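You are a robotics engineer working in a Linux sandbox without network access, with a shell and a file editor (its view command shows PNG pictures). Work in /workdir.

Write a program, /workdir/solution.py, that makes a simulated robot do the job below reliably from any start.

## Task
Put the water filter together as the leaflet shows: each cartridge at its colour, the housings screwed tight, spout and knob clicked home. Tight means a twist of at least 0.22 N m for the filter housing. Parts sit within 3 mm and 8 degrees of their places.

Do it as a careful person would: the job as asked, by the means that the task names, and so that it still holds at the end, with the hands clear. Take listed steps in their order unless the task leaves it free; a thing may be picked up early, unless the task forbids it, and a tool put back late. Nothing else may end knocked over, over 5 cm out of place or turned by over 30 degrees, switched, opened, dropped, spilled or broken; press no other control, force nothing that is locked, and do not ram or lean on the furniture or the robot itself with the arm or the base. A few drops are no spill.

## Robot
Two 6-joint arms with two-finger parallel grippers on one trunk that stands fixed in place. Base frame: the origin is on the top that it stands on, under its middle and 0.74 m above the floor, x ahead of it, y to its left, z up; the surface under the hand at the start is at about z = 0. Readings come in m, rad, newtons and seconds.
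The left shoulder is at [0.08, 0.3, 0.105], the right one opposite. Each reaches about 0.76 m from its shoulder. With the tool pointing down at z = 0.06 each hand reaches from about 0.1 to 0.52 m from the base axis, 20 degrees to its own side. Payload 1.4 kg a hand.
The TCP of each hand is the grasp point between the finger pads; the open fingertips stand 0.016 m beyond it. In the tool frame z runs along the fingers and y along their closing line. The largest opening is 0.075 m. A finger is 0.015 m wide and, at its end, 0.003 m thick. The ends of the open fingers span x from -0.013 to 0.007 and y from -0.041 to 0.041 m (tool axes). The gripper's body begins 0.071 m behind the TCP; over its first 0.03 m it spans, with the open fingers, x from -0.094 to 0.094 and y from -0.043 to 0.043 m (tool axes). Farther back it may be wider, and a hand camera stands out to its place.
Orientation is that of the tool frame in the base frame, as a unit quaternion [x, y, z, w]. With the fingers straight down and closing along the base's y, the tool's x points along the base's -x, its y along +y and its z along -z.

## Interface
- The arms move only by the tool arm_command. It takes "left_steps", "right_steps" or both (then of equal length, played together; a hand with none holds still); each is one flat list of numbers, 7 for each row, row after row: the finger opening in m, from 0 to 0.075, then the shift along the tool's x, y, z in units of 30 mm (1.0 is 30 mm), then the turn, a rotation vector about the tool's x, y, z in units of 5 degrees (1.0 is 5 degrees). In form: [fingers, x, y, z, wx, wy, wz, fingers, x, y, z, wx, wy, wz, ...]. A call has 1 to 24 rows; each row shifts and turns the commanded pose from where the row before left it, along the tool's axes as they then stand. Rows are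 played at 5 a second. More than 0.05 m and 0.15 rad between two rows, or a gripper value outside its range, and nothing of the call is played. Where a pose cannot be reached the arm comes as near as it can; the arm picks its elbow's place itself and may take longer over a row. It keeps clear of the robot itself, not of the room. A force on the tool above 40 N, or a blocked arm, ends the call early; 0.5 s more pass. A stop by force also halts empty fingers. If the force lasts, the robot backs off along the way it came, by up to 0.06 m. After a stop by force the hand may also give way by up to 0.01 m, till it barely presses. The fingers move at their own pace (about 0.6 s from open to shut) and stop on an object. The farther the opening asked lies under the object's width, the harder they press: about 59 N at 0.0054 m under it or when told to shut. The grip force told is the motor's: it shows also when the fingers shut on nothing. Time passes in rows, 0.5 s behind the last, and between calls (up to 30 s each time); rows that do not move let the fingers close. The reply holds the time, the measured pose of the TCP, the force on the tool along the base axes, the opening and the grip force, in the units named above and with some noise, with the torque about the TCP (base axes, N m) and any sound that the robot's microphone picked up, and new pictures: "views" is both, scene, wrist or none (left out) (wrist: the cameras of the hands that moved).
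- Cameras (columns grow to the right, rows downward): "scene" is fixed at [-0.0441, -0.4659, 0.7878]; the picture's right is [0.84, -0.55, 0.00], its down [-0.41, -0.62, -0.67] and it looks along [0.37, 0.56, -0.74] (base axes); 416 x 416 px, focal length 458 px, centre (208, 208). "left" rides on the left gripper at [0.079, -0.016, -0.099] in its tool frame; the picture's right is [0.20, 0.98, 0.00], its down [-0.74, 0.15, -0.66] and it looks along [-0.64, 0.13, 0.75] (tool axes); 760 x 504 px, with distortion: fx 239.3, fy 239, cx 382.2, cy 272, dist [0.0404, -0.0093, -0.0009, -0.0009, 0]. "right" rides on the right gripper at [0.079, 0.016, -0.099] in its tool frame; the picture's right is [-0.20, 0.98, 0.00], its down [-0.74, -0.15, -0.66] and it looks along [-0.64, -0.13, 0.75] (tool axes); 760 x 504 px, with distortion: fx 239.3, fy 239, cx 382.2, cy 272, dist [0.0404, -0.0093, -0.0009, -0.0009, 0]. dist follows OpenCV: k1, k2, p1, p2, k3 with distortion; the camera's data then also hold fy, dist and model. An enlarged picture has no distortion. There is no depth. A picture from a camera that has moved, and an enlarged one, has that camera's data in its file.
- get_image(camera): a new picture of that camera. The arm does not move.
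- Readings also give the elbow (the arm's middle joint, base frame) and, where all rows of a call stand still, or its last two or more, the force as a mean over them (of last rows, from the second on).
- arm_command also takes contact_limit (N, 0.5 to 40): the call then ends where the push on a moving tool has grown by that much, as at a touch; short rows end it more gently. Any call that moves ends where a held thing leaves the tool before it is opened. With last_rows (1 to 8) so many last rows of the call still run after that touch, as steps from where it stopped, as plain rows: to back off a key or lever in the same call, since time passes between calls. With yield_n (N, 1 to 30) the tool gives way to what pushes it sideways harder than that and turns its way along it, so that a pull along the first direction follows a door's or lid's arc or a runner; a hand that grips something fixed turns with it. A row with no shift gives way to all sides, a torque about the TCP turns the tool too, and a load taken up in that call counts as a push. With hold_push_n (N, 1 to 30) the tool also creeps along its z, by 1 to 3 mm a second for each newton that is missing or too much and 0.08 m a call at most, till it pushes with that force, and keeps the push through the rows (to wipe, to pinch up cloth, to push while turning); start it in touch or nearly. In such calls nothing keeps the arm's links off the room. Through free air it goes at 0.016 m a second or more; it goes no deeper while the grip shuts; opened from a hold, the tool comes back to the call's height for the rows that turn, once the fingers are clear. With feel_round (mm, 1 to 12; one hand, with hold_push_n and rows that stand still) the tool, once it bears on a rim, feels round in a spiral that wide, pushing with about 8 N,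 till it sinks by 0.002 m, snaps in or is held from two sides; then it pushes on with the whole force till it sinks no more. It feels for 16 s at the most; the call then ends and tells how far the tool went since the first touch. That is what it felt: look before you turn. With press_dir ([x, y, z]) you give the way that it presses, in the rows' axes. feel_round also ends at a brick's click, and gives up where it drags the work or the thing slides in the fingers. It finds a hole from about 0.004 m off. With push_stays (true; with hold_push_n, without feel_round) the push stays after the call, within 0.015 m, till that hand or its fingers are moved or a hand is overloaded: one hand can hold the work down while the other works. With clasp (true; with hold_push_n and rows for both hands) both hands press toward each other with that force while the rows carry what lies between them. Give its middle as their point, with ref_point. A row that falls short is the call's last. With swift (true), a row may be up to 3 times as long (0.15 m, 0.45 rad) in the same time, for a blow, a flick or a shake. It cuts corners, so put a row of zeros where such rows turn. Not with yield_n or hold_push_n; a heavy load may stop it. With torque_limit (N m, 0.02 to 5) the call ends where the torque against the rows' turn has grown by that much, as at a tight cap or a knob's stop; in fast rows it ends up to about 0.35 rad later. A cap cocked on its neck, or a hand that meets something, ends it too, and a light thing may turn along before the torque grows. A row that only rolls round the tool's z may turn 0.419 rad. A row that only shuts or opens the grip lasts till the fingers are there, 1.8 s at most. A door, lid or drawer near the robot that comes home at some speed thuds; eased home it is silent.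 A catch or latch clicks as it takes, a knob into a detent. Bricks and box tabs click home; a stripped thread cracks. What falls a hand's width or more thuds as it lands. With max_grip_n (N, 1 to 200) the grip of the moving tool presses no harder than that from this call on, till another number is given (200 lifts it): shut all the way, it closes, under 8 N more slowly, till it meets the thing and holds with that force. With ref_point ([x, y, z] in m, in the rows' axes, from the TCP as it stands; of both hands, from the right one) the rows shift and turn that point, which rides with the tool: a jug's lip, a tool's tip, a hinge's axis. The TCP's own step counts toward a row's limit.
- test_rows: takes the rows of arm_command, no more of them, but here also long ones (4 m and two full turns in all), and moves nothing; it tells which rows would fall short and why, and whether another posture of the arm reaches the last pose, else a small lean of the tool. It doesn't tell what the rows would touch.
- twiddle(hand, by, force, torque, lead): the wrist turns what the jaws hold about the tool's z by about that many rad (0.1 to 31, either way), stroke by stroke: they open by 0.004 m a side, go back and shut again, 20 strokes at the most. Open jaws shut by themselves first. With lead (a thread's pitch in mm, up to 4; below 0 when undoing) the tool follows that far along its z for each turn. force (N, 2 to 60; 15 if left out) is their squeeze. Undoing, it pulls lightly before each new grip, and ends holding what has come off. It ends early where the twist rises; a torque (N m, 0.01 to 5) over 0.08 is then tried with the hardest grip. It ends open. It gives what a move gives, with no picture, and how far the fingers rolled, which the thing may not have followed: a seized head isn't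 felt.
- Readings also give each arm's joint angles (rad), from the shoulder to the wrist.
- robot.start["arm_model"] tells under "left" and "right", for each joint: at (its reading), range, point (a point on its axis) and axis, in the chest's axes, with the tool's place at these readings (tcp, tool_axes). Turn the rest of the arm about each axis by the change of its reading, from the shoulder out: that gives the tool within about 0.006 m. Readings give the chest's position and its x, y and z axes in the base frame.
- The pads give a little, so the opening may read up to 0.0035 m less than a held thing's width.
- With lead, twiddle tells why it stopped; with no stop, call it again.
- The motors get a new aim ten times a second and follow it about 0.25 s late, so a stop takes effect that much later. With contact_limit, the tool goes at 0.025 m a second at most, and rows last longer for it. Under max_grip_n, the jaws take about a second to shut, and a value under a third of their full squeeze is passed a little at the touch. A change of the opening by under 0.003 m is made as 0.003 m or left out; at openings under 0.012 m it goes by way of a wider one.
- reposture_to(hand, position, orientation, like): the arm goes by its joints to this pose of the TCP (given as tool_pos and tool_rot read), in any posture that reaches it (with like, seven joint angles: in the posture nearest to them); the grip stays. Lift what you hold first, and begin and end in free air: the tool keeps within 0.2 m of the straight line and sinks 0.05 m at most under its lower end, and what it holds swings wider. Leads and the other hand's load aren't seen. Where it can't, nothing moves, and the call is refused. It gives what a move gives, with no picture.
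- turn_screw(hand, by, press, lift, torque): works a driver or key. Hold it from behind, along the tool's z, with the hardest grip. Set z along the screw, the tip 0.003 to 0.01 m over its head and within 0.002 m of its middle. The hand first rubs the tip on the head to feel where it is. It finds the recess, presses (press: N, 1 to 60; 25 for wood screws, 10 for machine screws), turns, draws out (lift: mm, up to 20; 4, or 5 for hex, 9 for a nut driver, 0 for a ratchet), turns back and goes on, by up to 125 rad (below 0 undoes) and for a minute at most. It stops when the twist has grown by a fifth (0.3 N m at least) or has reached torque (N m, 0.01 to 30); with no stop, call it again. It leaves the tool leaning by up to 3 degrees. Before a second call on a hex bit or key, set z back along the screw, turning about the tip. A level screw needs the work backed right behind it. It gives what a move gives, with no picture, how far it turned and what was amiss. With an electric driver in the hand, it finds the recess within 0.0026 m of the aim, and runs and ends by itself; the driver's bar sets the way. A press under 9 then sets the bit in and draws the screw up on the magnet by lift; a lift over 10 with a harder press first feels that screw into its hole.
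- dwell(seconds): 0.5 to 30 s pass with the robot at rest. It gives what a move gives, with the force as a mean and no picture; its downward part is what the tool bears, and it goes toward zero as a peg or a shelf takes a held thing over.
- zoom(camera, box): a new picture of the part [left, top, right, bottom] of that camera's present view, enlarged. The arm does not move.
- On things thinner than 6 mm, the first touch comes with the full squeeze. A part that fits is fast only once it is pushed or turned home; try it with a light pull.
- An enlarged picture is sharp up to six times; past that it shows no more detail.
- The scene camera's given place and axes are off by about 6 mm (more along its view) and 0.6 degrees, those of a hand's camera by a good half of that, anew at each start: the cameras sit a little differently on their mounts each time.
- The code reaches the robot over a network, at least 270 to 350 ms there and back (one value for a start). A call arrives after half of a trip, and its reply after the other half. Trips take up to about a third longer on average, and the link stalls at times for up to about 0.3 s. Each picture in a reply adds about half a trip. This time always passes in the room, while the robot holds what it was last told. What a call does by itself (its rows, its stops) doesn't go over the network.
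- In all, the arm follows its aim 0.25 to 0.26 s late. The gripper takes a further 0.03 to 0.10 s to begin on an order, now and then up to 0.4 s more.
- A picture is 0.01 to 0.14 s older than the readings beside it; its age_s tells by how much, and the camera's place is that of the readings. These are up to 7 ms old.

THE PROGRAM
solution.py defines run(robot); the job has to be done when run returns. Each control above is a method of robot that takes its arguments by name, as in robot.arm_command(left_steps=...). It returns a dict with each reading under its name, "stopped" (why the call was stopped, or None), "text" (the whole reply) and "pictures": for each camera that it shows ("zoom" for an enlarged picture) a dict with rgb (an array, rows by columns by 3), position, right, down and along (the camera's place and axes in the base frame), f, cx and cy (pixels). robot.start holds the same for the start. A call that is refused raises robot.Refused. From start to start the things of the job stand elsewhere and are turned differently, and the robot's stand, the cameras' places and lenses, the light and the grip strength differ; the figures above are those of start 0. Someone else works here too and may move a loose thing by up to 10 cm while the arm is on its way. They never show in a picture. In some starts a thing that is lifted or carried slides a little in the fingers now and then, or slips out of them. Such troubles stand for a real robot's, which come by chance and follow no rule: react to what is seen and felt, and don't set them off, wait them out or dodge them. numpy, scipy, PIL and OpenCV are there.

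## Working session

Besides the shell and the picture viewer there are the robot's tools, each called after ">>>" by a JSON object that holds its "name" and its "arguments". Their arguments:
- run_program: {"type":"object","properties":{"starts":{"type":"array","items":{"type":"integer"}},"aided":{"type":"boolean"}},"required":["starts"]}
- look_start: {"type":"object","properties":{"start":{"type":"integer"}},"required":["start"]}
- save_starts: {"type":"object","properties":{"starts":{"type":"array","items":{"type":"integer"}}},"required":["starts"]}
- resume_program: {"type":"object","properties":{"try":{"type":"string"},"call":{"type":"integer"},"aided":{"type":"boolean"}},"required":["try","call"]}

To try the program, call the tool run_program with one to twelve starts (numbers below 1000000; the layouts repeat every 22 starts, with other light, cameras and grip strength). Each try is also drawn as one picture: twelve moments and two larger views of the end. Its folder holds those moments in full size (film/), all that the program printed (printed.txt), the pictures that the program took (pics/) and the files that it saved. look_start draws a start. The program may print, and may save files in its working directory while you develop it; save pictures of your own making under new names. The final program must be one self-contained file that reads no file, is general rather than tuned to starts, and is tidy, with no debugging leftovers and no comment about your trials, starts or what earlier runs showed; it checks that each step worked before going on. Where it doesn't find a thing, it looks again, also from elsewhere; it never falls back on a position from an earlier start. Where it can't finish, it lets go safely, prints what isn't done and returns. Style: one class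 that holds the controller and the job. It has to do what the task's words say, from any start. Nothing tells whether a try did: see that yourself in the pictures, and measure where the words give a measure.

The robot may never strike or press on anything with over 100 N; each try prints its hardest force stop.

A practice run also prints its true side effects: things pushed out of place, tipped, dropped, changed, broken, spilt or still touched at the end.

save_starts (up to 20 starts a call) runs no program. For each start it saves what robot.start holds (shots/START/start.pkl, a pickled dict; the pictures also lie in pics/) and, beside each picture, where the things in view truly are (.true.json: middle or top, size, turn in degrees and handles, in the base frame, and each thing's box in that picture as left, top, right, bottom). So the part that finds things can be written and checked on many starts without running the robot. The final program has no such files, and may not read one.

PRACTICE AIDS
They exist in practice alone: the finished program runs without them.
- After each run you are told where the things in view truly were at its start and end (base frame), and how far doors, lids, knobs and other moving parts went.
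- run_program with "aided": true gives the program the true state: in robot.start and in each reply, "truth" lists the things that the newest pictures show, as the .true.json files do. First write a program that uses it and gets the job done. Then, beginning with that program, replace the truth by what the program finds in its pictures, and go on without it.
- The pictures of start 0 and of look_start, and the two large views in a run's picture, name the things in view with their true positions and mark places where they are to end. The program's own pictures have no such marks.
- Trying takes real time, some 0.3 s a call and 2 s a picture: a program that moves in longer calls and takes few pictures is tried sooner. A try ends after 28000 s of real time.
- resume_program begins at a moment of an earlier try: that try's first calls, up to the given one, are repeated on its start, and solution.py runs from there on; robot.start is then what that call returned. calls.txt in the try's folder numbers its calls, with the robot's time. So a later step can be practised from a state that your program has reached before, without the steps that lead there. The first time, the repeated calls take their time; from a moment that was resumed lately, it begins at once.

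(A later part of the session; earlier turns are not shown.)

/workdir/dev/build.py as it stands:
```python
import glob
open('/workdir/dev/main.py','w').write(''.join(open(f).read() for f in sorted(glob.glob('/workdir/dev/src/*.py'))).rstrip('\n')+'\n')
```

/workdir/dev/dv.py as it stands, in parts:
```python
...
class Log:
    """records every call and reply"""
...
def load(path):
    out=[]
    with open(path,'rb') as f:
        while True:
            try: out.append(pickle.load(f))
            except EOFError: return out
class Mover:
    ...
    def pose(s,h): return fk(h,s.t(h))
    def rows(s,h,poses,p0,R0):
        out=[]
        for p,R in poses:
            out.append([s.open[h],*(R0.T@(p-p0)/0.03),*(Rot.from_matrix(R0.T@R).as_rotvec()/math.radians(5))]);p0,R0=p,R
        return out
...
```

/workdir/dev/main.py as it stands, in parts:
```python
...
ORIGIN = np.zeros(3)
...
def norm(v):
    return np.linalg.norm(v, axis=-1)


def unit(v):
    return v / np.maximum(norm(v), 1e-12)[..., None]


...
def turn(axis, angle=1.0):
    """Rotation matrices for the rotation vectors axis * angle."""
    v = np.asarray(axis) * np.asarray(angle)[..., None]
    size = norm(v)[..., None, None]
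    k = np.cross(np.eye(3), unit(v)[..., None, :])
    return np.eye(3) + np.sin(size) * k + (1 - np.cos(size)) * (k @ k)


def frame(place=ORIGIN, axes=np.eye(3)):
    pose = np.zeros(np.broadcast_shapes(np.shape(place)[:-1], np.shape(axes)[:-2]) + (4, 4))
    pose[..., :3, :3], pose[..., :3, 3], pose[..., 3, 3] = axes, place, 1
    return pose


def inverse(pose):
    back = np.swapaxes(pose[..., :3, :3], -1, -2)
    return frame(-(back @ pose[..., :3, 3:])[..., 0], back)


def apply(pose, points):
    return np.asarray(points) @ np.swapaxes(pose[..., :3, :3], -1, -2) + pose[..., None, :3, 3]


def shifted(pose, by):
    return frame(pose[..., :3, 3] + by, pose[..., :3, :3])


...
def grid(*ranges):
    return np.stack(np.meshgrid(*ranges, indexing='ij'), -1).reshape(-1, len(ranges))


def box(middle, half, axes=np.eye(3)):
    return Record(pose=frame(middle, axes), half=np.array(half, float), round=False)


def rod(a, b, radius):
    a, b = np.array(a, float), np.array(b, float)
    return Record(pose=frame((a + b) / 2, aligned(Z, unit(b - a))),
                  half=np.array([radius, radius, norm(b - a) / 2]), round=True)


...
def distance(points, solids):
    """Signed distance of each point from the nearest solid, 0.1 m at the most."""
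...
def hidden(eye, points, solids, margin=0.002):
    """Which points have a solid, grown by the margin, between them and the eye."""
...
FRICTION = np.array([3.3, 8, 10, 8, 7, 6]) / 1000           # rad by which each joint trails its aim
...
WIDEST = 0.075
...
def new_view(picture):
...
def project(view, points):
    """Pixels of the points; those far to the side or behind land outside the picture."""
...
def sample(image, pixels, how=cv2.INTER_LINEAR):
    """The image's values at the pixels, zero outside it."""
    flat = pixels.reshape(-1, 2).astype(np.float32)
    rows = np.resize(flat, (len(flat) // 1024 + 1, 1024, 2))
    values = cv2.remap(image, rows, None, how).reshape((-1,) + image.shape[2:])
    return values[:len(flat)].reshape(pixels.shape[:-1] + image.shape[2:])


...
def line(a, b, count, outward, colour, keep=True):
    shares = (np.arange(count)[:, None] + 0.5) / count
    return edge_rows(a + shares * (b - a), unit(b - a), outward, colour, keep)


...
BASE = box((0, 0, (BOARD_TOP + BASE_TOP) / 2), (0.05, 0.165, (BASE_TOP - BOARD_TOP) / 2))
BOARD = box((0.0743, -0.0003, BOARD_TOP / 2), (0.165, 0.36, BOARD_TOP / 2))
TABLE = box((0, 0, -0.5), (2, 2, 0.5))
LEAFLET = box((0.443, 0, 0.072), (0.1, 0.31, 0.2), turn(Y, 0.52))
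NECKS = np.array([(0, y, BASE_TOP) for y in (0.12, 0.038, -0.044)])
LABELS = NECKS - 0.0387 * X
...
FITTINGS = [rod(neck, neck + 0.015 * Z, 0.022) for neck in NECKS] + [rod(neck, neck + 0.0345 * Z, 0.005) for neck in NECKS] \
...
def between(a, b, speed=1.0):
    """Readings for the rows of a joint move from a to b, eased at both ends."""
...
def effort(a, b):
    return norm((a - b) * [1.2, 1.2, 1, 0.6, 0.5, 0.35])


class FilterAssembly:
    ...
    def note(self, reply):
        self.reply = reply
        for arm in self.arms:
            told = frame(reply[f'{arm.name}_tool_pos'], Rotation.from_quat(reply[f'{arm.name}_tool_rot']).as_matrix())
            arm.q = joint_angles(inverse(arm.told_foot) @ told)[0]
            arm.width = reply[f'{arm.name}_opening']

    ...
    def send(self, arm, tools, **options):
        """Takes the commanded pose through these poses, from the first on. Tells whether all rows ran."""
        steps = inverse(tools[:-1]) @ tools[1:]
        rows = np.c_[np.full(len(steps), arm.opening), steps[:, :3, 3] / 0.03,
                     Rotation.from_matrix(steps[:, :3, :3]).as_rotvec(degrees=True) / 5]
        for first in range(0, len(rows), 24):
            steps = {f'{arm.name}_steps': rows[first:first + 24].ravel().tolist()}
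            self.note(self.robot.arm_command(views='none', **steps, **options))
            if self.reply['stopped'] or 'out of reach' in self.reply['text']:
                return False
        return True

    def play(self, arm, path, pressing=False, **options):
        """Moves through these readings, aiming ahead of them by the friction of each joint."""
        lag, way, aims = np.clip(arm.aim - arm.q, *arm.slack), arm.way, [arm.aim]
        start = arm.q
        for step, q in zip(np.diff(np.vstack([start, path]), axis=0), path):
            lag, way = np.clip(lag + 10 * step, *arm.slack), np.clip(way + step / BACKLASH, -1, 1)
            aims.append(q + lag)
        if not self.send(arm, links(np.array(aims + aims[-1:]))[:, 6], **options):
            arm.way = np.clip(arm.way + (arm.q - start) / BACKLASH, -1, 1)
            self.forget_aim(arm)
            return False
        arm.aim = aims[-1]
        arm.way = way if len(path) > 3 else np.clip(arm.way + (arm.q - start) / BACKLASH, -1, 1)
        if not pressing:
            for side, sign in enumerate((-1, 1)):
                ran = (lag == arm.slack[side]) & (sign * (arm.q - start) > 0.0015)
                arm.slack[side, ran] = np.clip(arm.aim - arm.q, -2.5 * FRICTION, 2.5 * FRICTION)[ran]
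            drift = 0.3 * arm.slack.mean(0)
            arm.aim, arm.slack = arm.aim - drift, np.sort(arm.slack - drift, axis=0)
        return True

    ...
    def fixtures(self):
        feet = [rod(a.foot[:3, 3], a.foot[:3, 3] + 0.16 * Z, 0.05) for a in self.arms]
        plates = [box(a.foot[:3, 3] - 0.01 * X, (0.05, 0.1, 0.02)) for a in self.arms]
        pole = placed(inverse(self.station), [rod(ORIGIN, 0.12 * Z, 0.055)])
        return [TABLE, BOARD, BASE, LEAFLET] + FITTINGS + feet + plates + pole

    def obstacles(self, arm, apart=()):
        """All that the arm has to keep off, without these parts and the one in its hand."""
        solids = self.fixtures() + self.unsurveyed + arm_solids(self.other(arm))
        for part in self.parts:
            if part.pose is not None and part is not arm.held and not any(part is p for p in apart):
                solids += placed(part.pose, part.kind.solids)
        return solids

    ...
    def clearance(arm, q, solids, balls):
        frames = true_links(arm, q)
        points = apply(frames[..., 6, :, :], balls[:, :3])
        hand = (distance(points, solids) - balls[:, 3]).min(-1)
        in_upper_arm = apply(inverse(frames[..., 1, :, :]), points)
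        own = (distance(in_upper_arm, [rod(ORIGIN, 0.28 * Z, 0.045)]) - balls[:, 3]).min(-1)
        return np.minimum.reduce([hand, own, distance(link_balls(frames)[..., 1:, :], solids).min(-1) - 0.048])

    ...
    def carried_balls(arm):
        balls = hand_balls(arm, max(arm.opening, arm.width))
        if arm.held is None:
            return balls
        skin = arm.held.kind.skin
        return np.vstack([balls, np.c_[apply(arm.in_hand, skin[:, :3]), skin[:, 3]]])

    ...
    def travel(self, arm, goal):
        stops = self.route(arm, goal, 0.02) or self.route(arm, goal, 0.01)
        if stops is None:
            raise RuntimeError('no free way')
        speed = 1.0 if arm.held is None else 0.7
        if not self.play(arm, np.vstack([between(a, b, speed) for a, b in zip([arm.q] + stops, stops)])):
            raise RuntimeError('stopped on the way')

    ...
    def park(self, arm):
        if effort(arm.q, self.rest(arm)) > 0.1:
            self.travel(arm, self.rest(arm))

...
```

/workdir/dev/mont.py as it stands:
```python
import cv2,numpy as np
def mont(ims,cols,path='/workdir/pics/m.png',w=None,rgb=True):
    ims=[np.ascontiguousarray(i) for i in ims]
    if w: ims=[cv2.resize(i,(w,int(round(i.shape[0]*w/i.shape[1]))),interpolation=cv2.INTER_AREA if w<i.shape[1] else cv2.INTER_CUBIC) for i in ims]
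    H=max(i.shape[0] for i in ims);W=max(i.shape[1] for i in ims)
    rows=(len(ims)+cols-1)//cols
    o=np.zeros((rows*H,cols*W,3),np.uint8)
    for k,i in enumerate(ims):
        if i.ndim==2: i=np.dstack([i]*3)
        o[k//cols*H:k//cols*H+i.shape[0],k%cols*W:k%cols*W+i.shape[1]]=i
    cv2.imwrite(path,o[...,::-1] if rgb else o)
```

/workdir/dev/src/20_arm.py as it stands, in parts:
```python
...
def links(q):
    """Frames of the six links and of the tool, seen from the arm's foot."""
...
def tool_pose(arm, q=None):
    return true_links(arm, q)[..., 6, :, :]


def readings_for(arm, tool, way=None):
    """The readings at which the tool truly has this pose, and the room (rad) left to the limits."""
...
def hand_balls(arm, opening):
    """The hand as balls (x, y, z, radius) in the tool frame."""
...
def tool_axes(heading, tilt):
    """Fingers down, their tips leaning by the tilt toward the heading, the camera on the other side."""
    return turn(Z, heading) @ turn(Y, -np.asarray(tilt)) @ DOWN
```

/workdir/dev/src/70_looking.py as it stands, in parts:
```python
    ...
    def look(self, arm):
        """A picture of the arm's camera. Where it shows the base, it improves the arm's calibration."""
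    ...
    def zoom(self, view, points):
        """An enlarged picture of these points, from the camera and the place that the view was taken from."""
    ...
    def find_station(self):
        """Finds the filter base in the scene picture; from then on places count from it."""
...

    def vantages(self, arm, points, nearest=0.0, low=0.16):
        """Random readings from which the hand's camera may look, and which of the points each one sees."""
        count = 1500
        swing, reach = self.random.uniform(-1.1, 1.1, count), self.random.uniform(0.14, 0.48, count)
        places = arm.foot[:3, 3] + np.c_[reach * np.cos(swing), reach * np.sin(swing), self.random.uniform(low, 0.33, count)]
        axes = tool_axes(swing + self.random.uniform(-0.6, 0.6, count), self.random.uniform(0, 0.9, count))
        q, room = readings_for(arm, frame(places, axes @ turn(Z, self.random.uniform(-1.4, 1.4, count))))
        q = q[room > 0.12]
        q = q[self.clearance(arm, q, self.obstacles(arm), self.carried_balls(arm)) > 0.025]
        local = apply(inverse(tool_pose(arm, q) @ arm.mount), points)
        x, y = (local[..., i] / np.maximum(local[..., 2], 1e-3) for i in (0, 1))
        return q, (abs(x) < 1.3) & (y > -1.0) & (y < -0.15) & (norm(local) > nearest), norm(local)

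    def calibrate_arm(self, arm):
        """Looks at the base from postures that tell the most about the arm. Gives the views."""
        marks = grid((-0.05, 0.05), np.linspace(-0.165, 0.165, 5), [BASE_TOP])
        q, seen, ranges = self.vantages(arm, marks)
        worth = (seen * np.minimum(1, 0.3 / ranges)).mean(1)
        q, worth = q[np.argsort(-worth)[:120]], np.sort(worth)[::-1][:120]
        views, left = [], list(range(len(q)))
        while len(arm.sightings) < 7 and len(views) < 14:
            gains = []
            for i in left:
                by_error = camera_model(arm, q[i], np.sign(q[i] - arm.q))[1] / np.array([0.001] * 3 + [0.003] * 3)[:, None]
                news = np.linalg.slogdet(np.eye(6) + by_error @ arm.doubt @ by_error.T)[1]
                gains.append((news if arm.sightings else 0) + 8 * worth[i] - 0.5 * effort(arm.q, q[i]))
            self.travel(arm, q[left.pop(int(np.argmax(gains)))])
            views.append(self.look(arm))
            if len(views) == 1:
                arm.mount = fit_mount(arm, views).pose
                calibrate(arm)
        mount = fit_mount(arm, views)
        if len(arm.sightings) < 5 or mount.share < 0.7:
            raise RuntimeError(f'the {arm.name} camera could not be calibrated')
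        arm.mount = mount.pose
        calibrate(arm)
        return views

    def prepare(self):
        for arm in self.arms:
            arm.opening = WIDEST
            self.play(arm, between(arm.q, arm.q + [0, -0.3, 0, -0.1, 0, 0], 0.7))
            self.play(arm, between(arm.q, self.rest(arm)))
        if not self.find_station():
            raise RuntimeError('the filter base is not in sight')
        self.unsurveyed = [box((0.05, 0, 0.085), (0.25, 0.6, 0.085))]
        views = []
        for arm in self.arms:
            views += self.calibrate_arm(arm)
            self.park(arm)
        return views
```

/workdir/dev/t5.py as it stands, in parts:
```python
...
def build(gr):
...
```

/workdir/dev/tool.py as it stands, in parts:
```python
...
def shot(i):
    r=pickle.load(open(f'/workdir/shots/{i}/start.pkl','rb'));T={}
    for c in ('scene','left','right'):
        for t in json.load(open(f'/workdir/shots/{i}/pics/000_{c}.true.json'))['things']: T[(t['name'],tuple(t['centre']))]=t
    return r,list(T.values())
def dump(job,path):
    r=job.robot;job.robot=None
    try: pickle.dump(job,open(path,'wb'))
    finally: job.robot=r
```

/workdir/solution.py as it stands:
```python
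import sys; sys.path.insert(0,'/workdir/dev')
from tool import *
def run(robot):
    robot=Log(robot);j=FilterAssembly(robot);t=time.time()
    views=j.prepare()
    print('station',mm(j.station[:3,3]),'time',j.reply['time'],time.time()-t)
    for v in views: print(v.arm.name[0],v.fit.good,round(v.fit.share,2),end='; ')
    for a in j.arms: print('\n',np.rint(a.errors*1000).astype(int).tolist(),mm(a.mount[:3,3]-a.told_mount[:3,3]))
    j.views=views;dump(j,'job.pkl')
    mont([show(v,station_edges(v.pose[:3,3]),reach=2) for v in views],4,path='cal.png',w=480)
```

View /workdir/runs/009_start9/film.png

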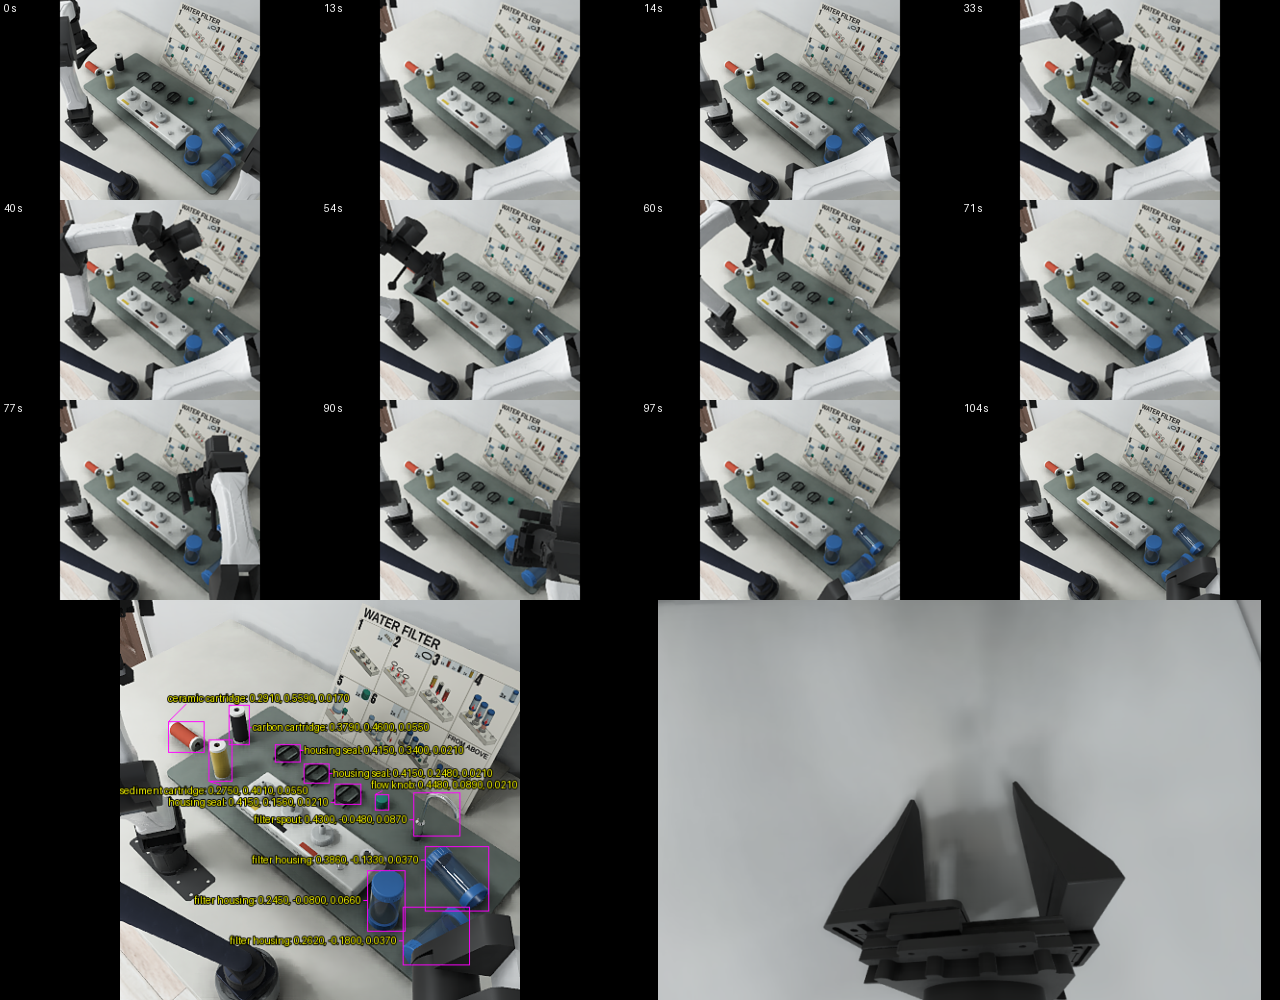

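```bash
cd /workdir/dev; cat > d2.py <<'E'
from tool import *
ims=[]
for i in (5,16,18,6,14,12):
    r,T=shot(i);b=np.array([x for x in T if x['name']=='water filter base'][0]['centre'])*[1,1,0]
    v=new_view(r['pictures']['scene'])
    g=grid(np.arange(0.9,-0.6,-0.004),np.arange(1.0,-1.0,-0.004),[0]);im=sample(v.image,project(v,g+b)).reshape(375,500,3).astype(np.uint8).copy()
    for y in (0.7,-0.7,-0.8): cv2.line(im,(int((1-y)/.004),0),(int((1-y)/.004),375),(255,0,0),1)
    for x in (0.5,-0.4): cv2.line(im,(0,int((.9-x)/.004)),(500,int((.9-x)/.004)),(255,0,0),1)
    ims.append(im)
mont(ims,3)
E
python d2.py
```

```text
(no output)
```

View /workdir/pics/m.png

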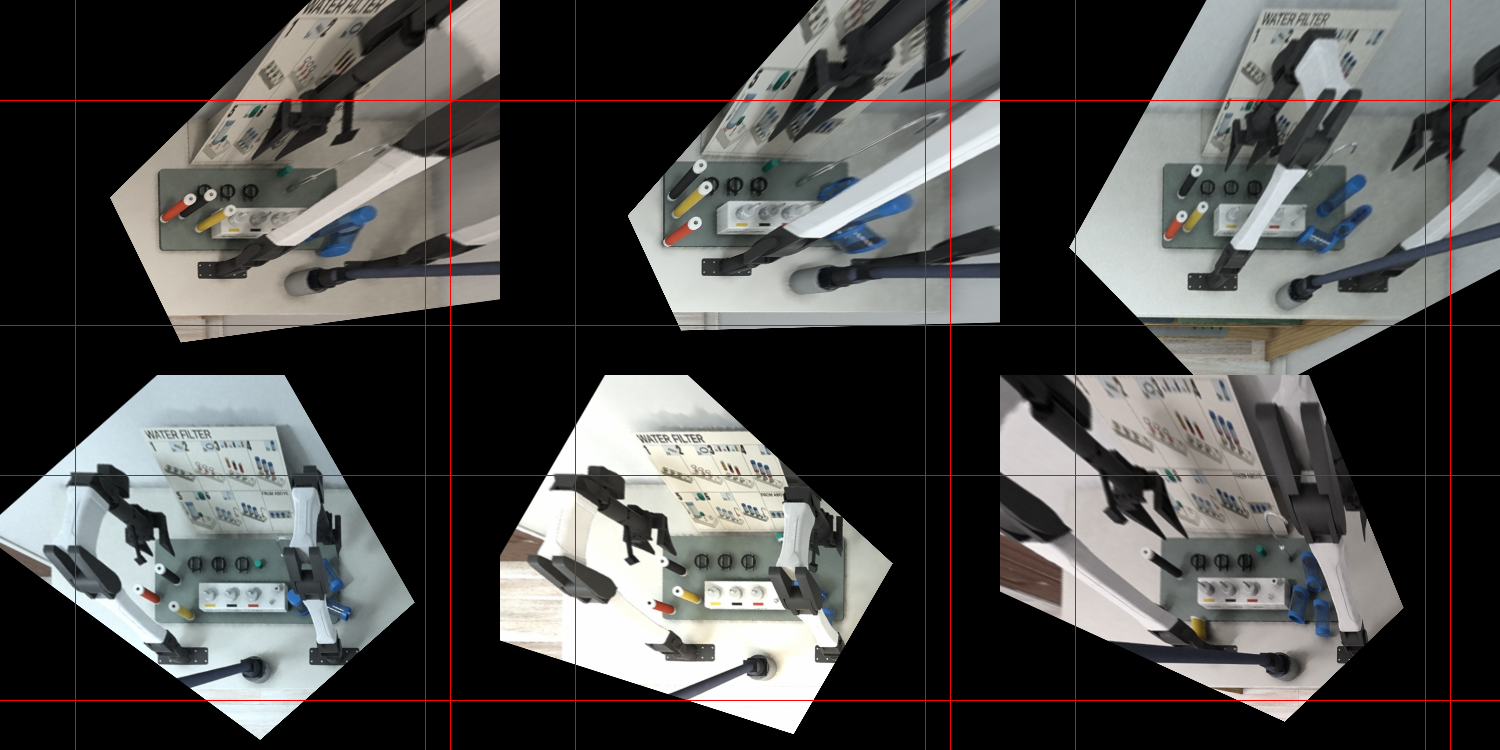

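```bash
cd /workdir/dev; cat > ed.py <<'E'
import glob
def sub(old,new,count=1):
    hits=[f for f in glob.glob('/workdir/dev/src/*.py') if old in open(f).read()]
    assert len(hits)==1,(len(hits),old[:80])
    s=open(hits[0]).read();assert count==0 or s.count(old)==count,(s.count(old),old[:80]);open(hits[0],'w').write(s.replace(old,new))
def func(name,new):
    """replace a whole function or method"""
    import re
    for f in glob.glob('/workdir/dev/src/*.py'):
        s=open(f).read();m=re.search(r'^( *)(@staticmethod\n *)?def '+name+r'\(',s,re.M)
        if m:
            ind=len(m.group(1));lines=s[m.start():].split('\n');i=2 if m.group(2) else 1
            while i<len(lines) and (not lines[i].strip() or len(lines[i])-len(lines[i].lstrip())>ind): i+=1
            while not lines[i-1].strip(): i-=1
            rest='\n'.join(lines[i:])
            open(f,'w').write(s[:m.start()]+(new.strip('\n')+'\n'+rest if new.strip() else rest.lstrip('\n')));return
    raise KeyError(name)
import atexit;atexit.register(lambda:exec(open('/workdir/dev/build.py').read()))
E
python - <<'E'
from ed import *
sub("LEAFLET = box((0.443, 0, 0.072), (0.1, 0.31, 0.2), turn(Y, 0.52))\n","""# The hands stay over the work: off the leaflet that leans behind the board, and off whatever is beyond.
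SURROUNDINGS = [box((0.443, 0, 0.072), (0.1, 0.31, 0.2), turn(Y, 0.52)), box((0.92, 0, 0), (0.5, 2, 2)),
                box((0, 1.19, 0), (2, 0.5, 2)), box((0, -1.19, 0), (2, 0.5, 2))]
""")
sub("[TABLE, BOARD, BASE, LEAFLET] + FITTINGS","[TABLE, BOARD, BASE] + SURROUNDINGS + FITTINGS")
sub("(0.05, 0.1, 0.02)) for a in self.arms]","(0.038, 0.105, 0.008)) for a in self.arms]")
func('rest','''
    def rest(self, arm):
        """Readings with the hand raised and swung as far aside as there is room."""
        q = np.array([(swing * arm.side, -0.5, -0.25, 1.3, 0, 0) for swing in (0.7, 0.5, 0.3, 0.1, -0.1)])
        room = self.clearance(arm, q, SURROUNDINGS, hand_balls(arm, WIDEST))
        return q[np.argmax(np.minimum(room, 0.04))]
''')
func('vantages','''
    def vantages(self, arm, target, ranges):
        """Free readings from which the hand's camera sees the target, at a distance within the ranges."""
        count, draw = 2500, self.random.uniform
        toward = target - arm.foot[:3, 3]
        axes = tool_axes(math.atan2(toward[1], toward[0]) + draw(-0.9, 0.9, count), draw(-0.1, 1.0, count))
        tools = frame(ORIGIN, axes @ turn(Z, draw(-1.4, 1.4, count)))
        gaze = unit(np.c_[draw(-0.4, 0.4, count), draw(-0.75, -0.35, count), np.ones(count)])
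        seen_at = apply(tools @ arm.mount, (gaze * draw(*ranges, (count, 1)))[:, None])[:, 0]
        q, room = readings_for(arm, shifted(tools, target - seen_at))
        q = q[(room > 0.12) & (abs(q[:, 0]) < 1.5)][:300]
        return q[self.clearance(arm, q, self.obstacles(arm), self.carried_balls(arm)) > 0.025]
''')
sub('''        q, seen, ranges = self.vantages(arm, marks)
        worth = (seen * np.minimum(1, 0.3 / ranges)).mean(1)
        q, worth = q[np.argsort(-worth)[:120]], np.sort(worth)[::-1][:120]
''','''        q = self.vantages(arm, BASE.pose[:3, 3] + 0.03 * arm.side * Y, (0.24, 0.48))
        local = apply(inverse(tool_pose(arm, q) @ arm.mount), marks)
        x, y = (local[..., i] / np.maximum(local[..., 2], 1e-3) for i in (0, 1))
        worth = np.mean(((abs(x) < 1.3) & (y > -1.0) & (y < -0.2)) * np.minimum(1, 0.3 / norm(local)), 1)
''')
sub("while len(arm.sightings) < 7 and len(views) < 14:","while left and len(arm.sightings) < 7 and len(views) < 14:")
func('prepare','''
    def prepare(self):
        found = self.find_station()
        for arm in self.arms:
            arm.opening = WIDEST
            self.play(arm, between(arm.q, arm.q + [0, -0.3, 0, -0.1, 0, 0], 0.7))
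            self.play(arm, between(arm.q, self.rest(arm) * [found, 1, 1, 1, 1, 1]))
        if not (found or self.find_station()):
            raise RuntimeError('the filter base is not in sight')
        self.unsurveyed = [box((0.05, 0, 0.085), (0.25, 0.6, 0.085))]
        views = []
        for arm in self.arms:
            views += self.calibrate_arm(arm)
            self.park(arm)
        return views
''')
sub('''        if not self.send(arm, links(np.array(aims + aims[-1:]))[:, 6], **options):
''','''        ran = self.send(arm, links(np.array(aims + aims[-1:]))[:, 6], **options)
        if not ran or not pressing and effort(arm.q, path[-1]) > 0.06:
''')
sub('''                ran = (lag == arm.slack[side]) & (sign * (arm.q - start) > 0.0015)
                arm.slack[side, ran] = np.clip(arm.aim - arm.q, -2.5 * FRICTION, 2.5 * FRICTION)[ran]
''','''                slid = (lag == arm.slack[side]) & (sign * (arm.q - start) > 0.0015)
                arm.slack[side, slid] = np.clip(arm.aim - arm.q, -2.5 * FRICTION, 2.5 * FRICTION)[slid]
''')
sub('''        for first in range(0, len(rows), 24):
            steps = {f'{arm.name}_steps': rows[first:first + 24].ravel().tolist()}
            self.note(self.robot.arm_command(views='none', **steps, **options))
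''','''        for batch in np.array_split(rows, math.ceil(len(rows) / 24)):
            self.note(self.robot.arm_command(views='none', **{f'{arm.name}_steps': batch.ravel().tolist()}, **options))
''')
E
sed -i 's/^def run(robot):/def run(robot):/' ../solution.py
```

```text
(no output)
```

>>> {"name": "run_program", "arguments": {"starts": [8], "aided": true}}

```text
start 8: the program ran to its end; ended at 104 s after 36 calls; force stops 0; side effects: none; picture: runs/010_start8/film.png
truly, at the start (base frame, m): housing seal middle [0.415, 0.29, 0.021], turned -90.0 degrees; sediment cartridge middle [0.216, 0.329, 0.055], turned 89.0 degrees; housing seal middle [0.415, 0.198, 0.021], turned -90.0 degrees; carbon cartridge middle [0.342, 0.396, 0.055], turned 93.0 degrees; housing seal middle [0.415, 0.106, 0.021], turned -90.0 degrees; ceramic cartridge middle [0.219, 0.428, 0.055], turned 101.0 degrees; filter housing middle [0.245, -0.13, 0.066], turned -90.0 degrees; filter housing middle [0.245, -0.22, 0.066], turned -90.0 degrees; filter housing middle [0.34, -0.175, 0.066], turned -90.0 degrees; filter spout middle [0.43, -0.098, 0.087], turned -90.0 degrees; flow knob middle [0.501, 0.069, 0.021], turned 6.0 degrees; grey filter board middle [0.355, 0.095, 0.014], turned -90.0 degrees; water filter base middle [0.28, 0.095, 0.046], turned -90.0 degrees; leaflet middle [0.643, 0.167, 0.133], turned -87.0 degrees
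truly, at the end (base frame, m): housing seal middle [0.415, 0.29, 0.021], turned -90.0 degrees; sediment cartridge middle [0.216, 0.329, 0.055], turned 89.0 degrees; housing seal middle [0.415, 0.198, 0.021], turned -90.0 degrees; carbon cartridge middle [0.342, 0.396, 0.055], turned 93.0 degrees; housing seal middle [0.415, 0.106, 0.021], turned -90.0 degrees; ceramic cartridge middle [0.219, 0.428, 0.055], turned 101.0 degrees; filter housing middle [0.245, -0.13, 0.066], turned -90.0 degrees; filter housing middle [0.245, -0.22, 0.066], turned -90.0 degrees; filter housing middle [0.34, -0.175, 0.066], turned -90.0 degrees; filter spout middle [0.43, -0.098, 0.087], turned -90.0 degrees; flow knob middle [0.501, 0.069, 0.021], turned 6.0 degrees
station [280.5  91.1   0. ] time 103.8 74.90383219718933
l 242 0.95; l 252 0.94; l 265 0.91; l 245 0.93; l 221 0.96; l 260 0.93; l 260 0.89; r 244 0.91; r 227 0.84; r 226 0.85; r 243 0.84; r 250 0.91; r 239 0.88; r 233 0.84; 
 [-2, 1, -3, 25, 33, 17, 3, 4, -2, -7, -2, 0, 0, 1, 2, 6, 0, 0, 0, 4, 0, 0, 1, 0, -2, 0, 0, 0, 0, 0, 8, -8, -1, 1, -14, -1, 0, 0, 0, 1, 1, 1] [ 3.2  0.8 -2.7]

 [4, 4, -3, 7, 7, 15, -3, 1, -1, -10, -4, 0, 0, 1, 1, 2, 4, 2, 0, 1, 0, 0, 1, 2, -2, 0, 0, 0, -1, 0, 4, -5, -3, 3, -19, 3, -1, 0, 0, 1, 1, 0] [-4.7 -6.1 10.5]
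```

View /workdir/runs/010_start8/cal.png

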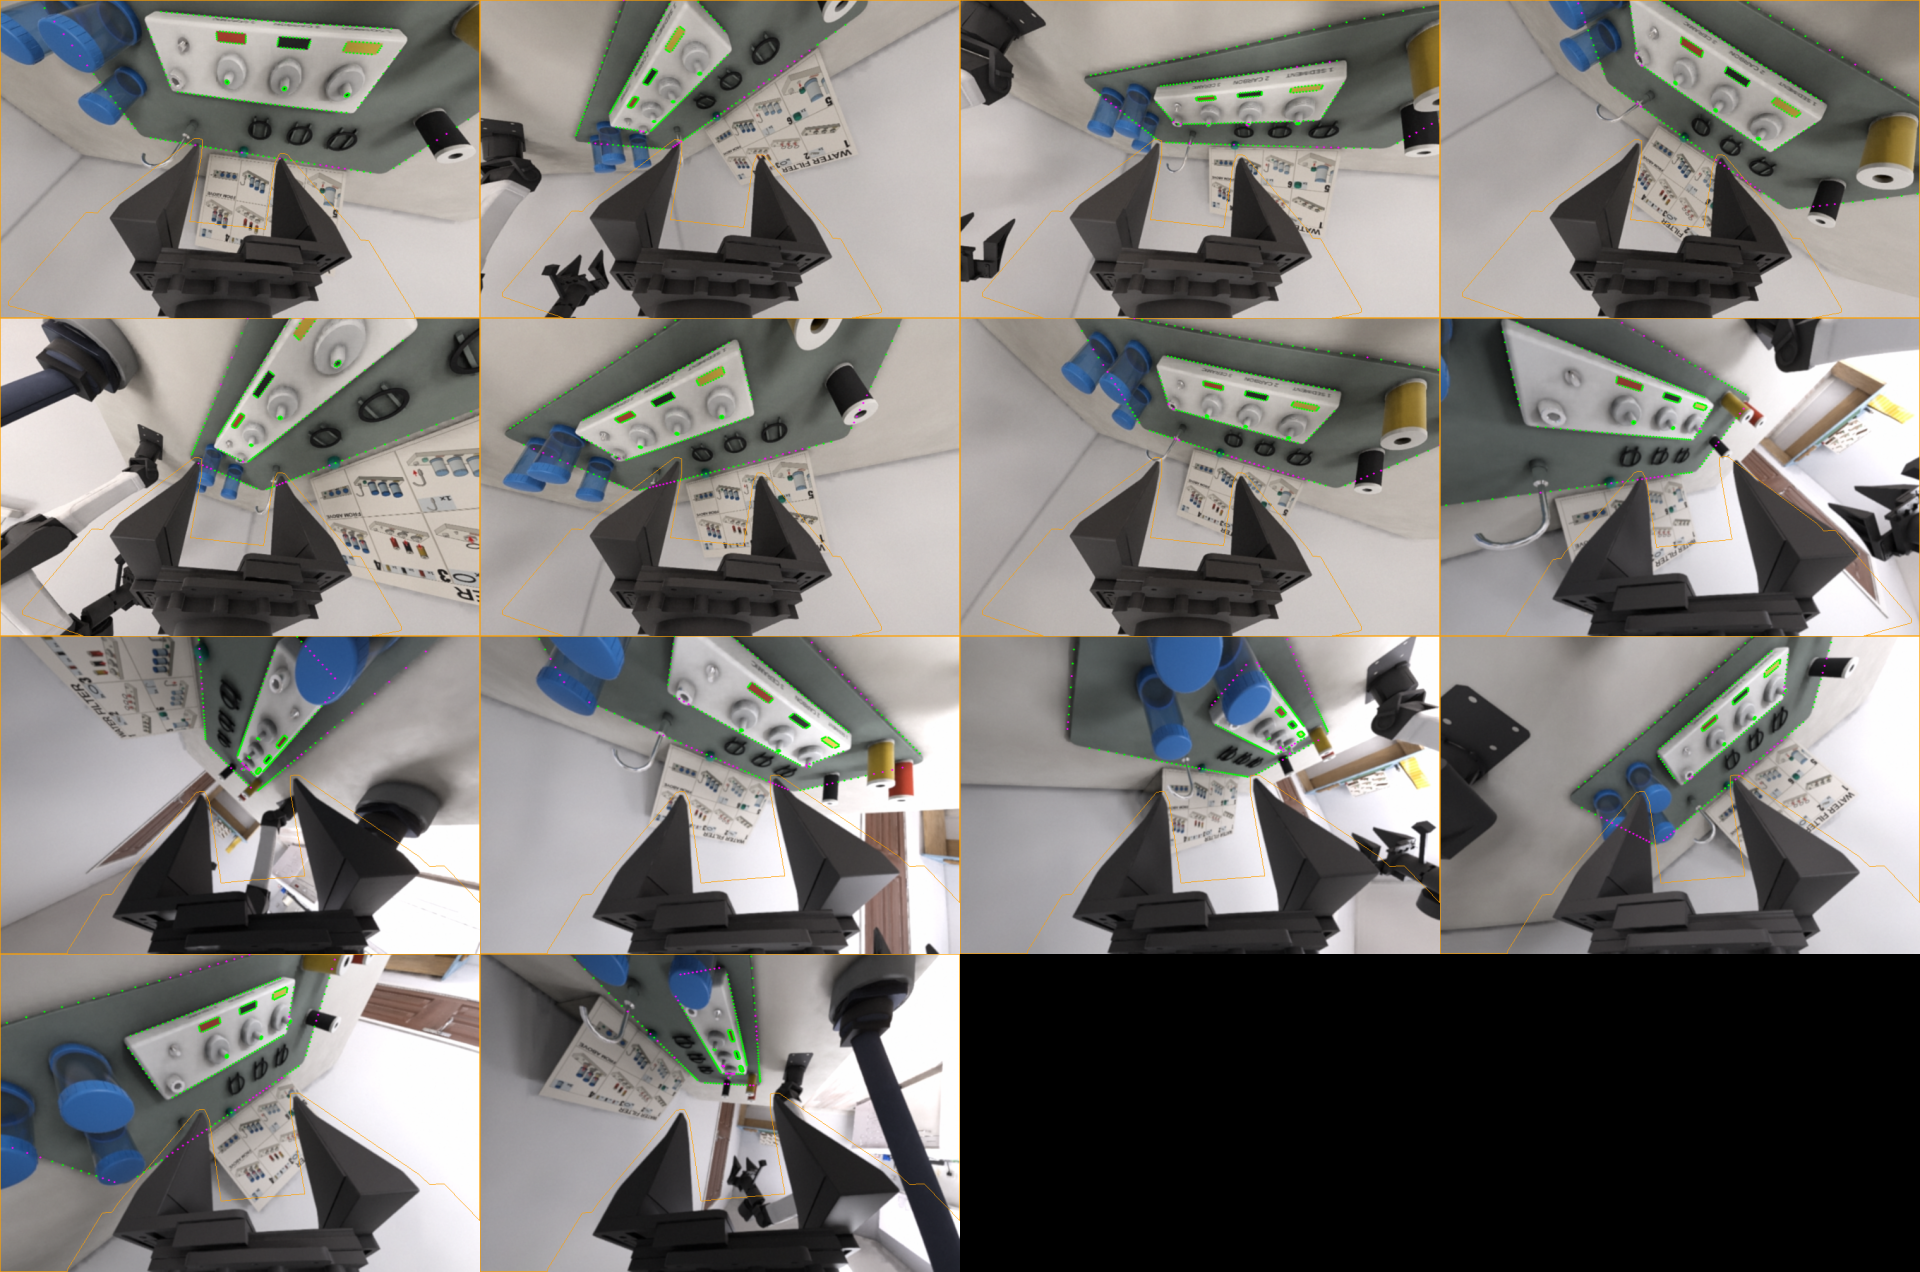

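```bash
cd /workdir/dev; cat >> tool.py <<'E'
def restore(robot,path):
    j=pickle.load(open(path,'rb'));j.robot=robot;j.note(robot.start);return j
E
cat > /workdir/solution.py <<'E'
import sys; sys.path.insert(0,'/workdir/dev')
from tool import *
def run(robot):
    robot=Log(robot);j=restore(robot,'/workdir/runs/010_start8/job.pkl');L,R=j.arms
    b=np.array([0.28,0.095,0]);P=lambda *a:np.array(a)-b
    j.unsurveyed=[rod(P(x,y,0),P(x,y,h),r) for x,y,h,r in ((.216,.329,.1,.02),(.342,.396,.1,.02),(.219,.428,.1,.02),(.245,-.13,.122,.028),(.245,-.22,.122,.028),(.34,-.175,.122,.028))]+[box(P(.43,-.098,.087),(.01,.04,.08)),box((.15,.05,.02),(.09,.2,.012))]
    out=[]
    def shoot(name,arm,c,half,els,rng=(0.14,0.24)):
        c=np.array(c,float);q=np.vstack([j.vantages(arm,c,rng) for _ in range(3)]);e=unit((tool_pose(arm,q)@arm.mount)[:,:3,3]-c)
        ok=~hidden(c,c+e*0.15,[s for s in j.unsurveyed if distance(c[None],[s])[0]>0.005],0.012);q,e=q[ok],e[ok]
        for el,az in els:
            want=np.array([math.cos(el)*math.cos(az),math.cos(el)*math.sin(az),math.sin(el)])
            i=np.argmax(e@want);j.travel(arm,q[i]);v=j.look(arm);z=j.zoom(v,c+grid((-1,1),(-1,1),(-1,1))*half)
            print(name,v.fit.good,round(v.fit.share,2),e[i].round(2),end='; ');out.append((name,v,z))
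    shoot('neck',L,NECKS[1]+0.015*Z,(.02,.02,.02),[(0.3,3.14),(1.3,3.14),(0.6,1.8)])
    shoot('seal',L,P(.415,.198,.021),(.025,.025,.005),[(0.5,3.14),(1.4,3.14)])
    shoot('cart',L,P(.342,.396,.055),(.02,.02,.045),[(0.3,3.14),(1.2,3.5)])
    shoot('knob',L,P(.501,.069,.02),(.012,.012,.012),[(0.5,2.5),(1.2,2.5)],(0.15,0.3))
    shoot('stem',L,(0,-.127,.055),(.025,.025,.005),[(0.5,2.4),(1.2,2)],(0.15,0.3))
    j.park(L)
    shoot('stem',R,(0,-.127,.055),(.025,.025,.005),[(0.5,3.14),(1.4,3.14)])
    shoot('hous',R,P(.34,-.175,.066),(.025,.025,.056),[(0.3,-1.6),(1.2,3.5)],(0.17,0.26))
    shoot('spout',R,P(.43,-.098,.087),(.01,.04,.075),[(0.3,3.14),(0.5,-1.9),(1.0,3.14)],(0.2,0.3))
    j.park(R)
    pickle.dump(out,open('geo.pkl','wb'));dump(j,'job.pkl')
    mont([np.clip(z.image,0,255).astype(np.uint8) for n,v,z in out],3,path='geo.png',w=600)
E
```

```text
(no output)
```

>>> {"name": "resume_program", "arguments": {"try": "010_start8", "call": 36}}

```text
start 8: the program ran to its end; ended at 231 s after 60 calls; force stops 0; side effects: none; picture: runs/011_start8/film.png
truly, at the start (base frame, m): housing seal middle [0.415, 0.29, 0.021], turned -90.0 degrees; sediment cartridge middle [0.216, 0.329, 0.055], turned 89.0 degrees; housing seal middle [0.415, 0.198, 0.021], turned -90.0 degrees; carbon cartridge middle [0.342, 0.396, 0.055], turned 93.0 degrees; housing seal middle [0.415, 0.106, 0.021], turned -90.0 degrees; ceramic cartridge middle [0.219, 0.428, 0.055], turned 101.0 degrees; filter housing middle [0.245, -0.13, 0.066], turned -90.0 degrees; filter housing middle [0.245, -0.22, 0.066], turned -90.0 degrees; filter housing middle [0.34, -0.175, 0.066], turned -90.0 degrees; filter spout middle [0.43, -0.098, 0.087], turned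 -90.0 degrees; flow knob middle [0.501, 0.069, 0.021], turned 6.0 degrees; grey filter board middle [0.355, 0.095, 0.014], turned -90.0 degrees; water filter base middle [0.28, 0.095, 0.046], turned -90.0 degrees; leaflet middle [0.643, 0.167, 0.133], turned -87.0 degrees
truly, at the end (base frame, m): housing seal middle [0.415, 0.29, 0.021], turned -90.0 degrees; sediment cartridge middle [0.216, 0.329, 0.055], turned 89.0 degrees; housing seal middle [0.415, 0.198, 0.021], turned -90.0 degrees; carbon cartridge middle [0.342, 0.396, 0.055], turned 93.0 degrees; housing seal middle [0.415, 0.106, 0.021], turned -90.0 degrees; ceramic cartridge middle [0.219, 0.428, 0.055], turned 101.0 degrees; filter housing middle [0.245, -0.13, 0.066], turned -90.0 degrees; filter housing middle [0.245, -0.22, 0.066], turned -90.0 degrees; filter housing middle [0.34, -0.175, 0.066], turned -90.0 degrees; filter spout middle [0.43, -0.098, 0.087], turned -90.0 degrees; flow knob middle [0.501, 0.069, 0.021], turned 6.0 degrees
neck 166 0.74 [-0.93 -0.    0.36]; neck 165 0.94 [-0.27 -0.    0.96]; neck 204 0.93 [-0.21  0.78  0.59]; seal 38 0.59 [-0.86  0.03  0.51]; seal 40 0.83 [-0.15 -0.05  0.99]; cart 21 0.37 [-0.95 -0.03  0.31]; cart 24 0.92 [-0.34 -0.14  0.93]; knob 45 0.94 [-0.69  0.54  0.49]; knob 35 0.97 [-0.35  0.29  0.89]; stem 214 0.88 [-0.65  0.6   0.47]; stem 105 0.88 [-0.15  0.34  0.93]; stem 193 0.78 [-0.87 -0.04  0.49]; stem 85 0.83 [-0.22 -0.04  0.97]; hous 112 0.54 [ 0.11 -0.95  0.3 ]; hous 35 0.88 [-0.33 -0.15  0.93]; spout 33 0.59 [-0.95  0.04  0.31]; spout 176 0.78 [-0.3  -0.83  0.47]; spout 28 0.72 [-0.54 -0.02  0.84];
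```

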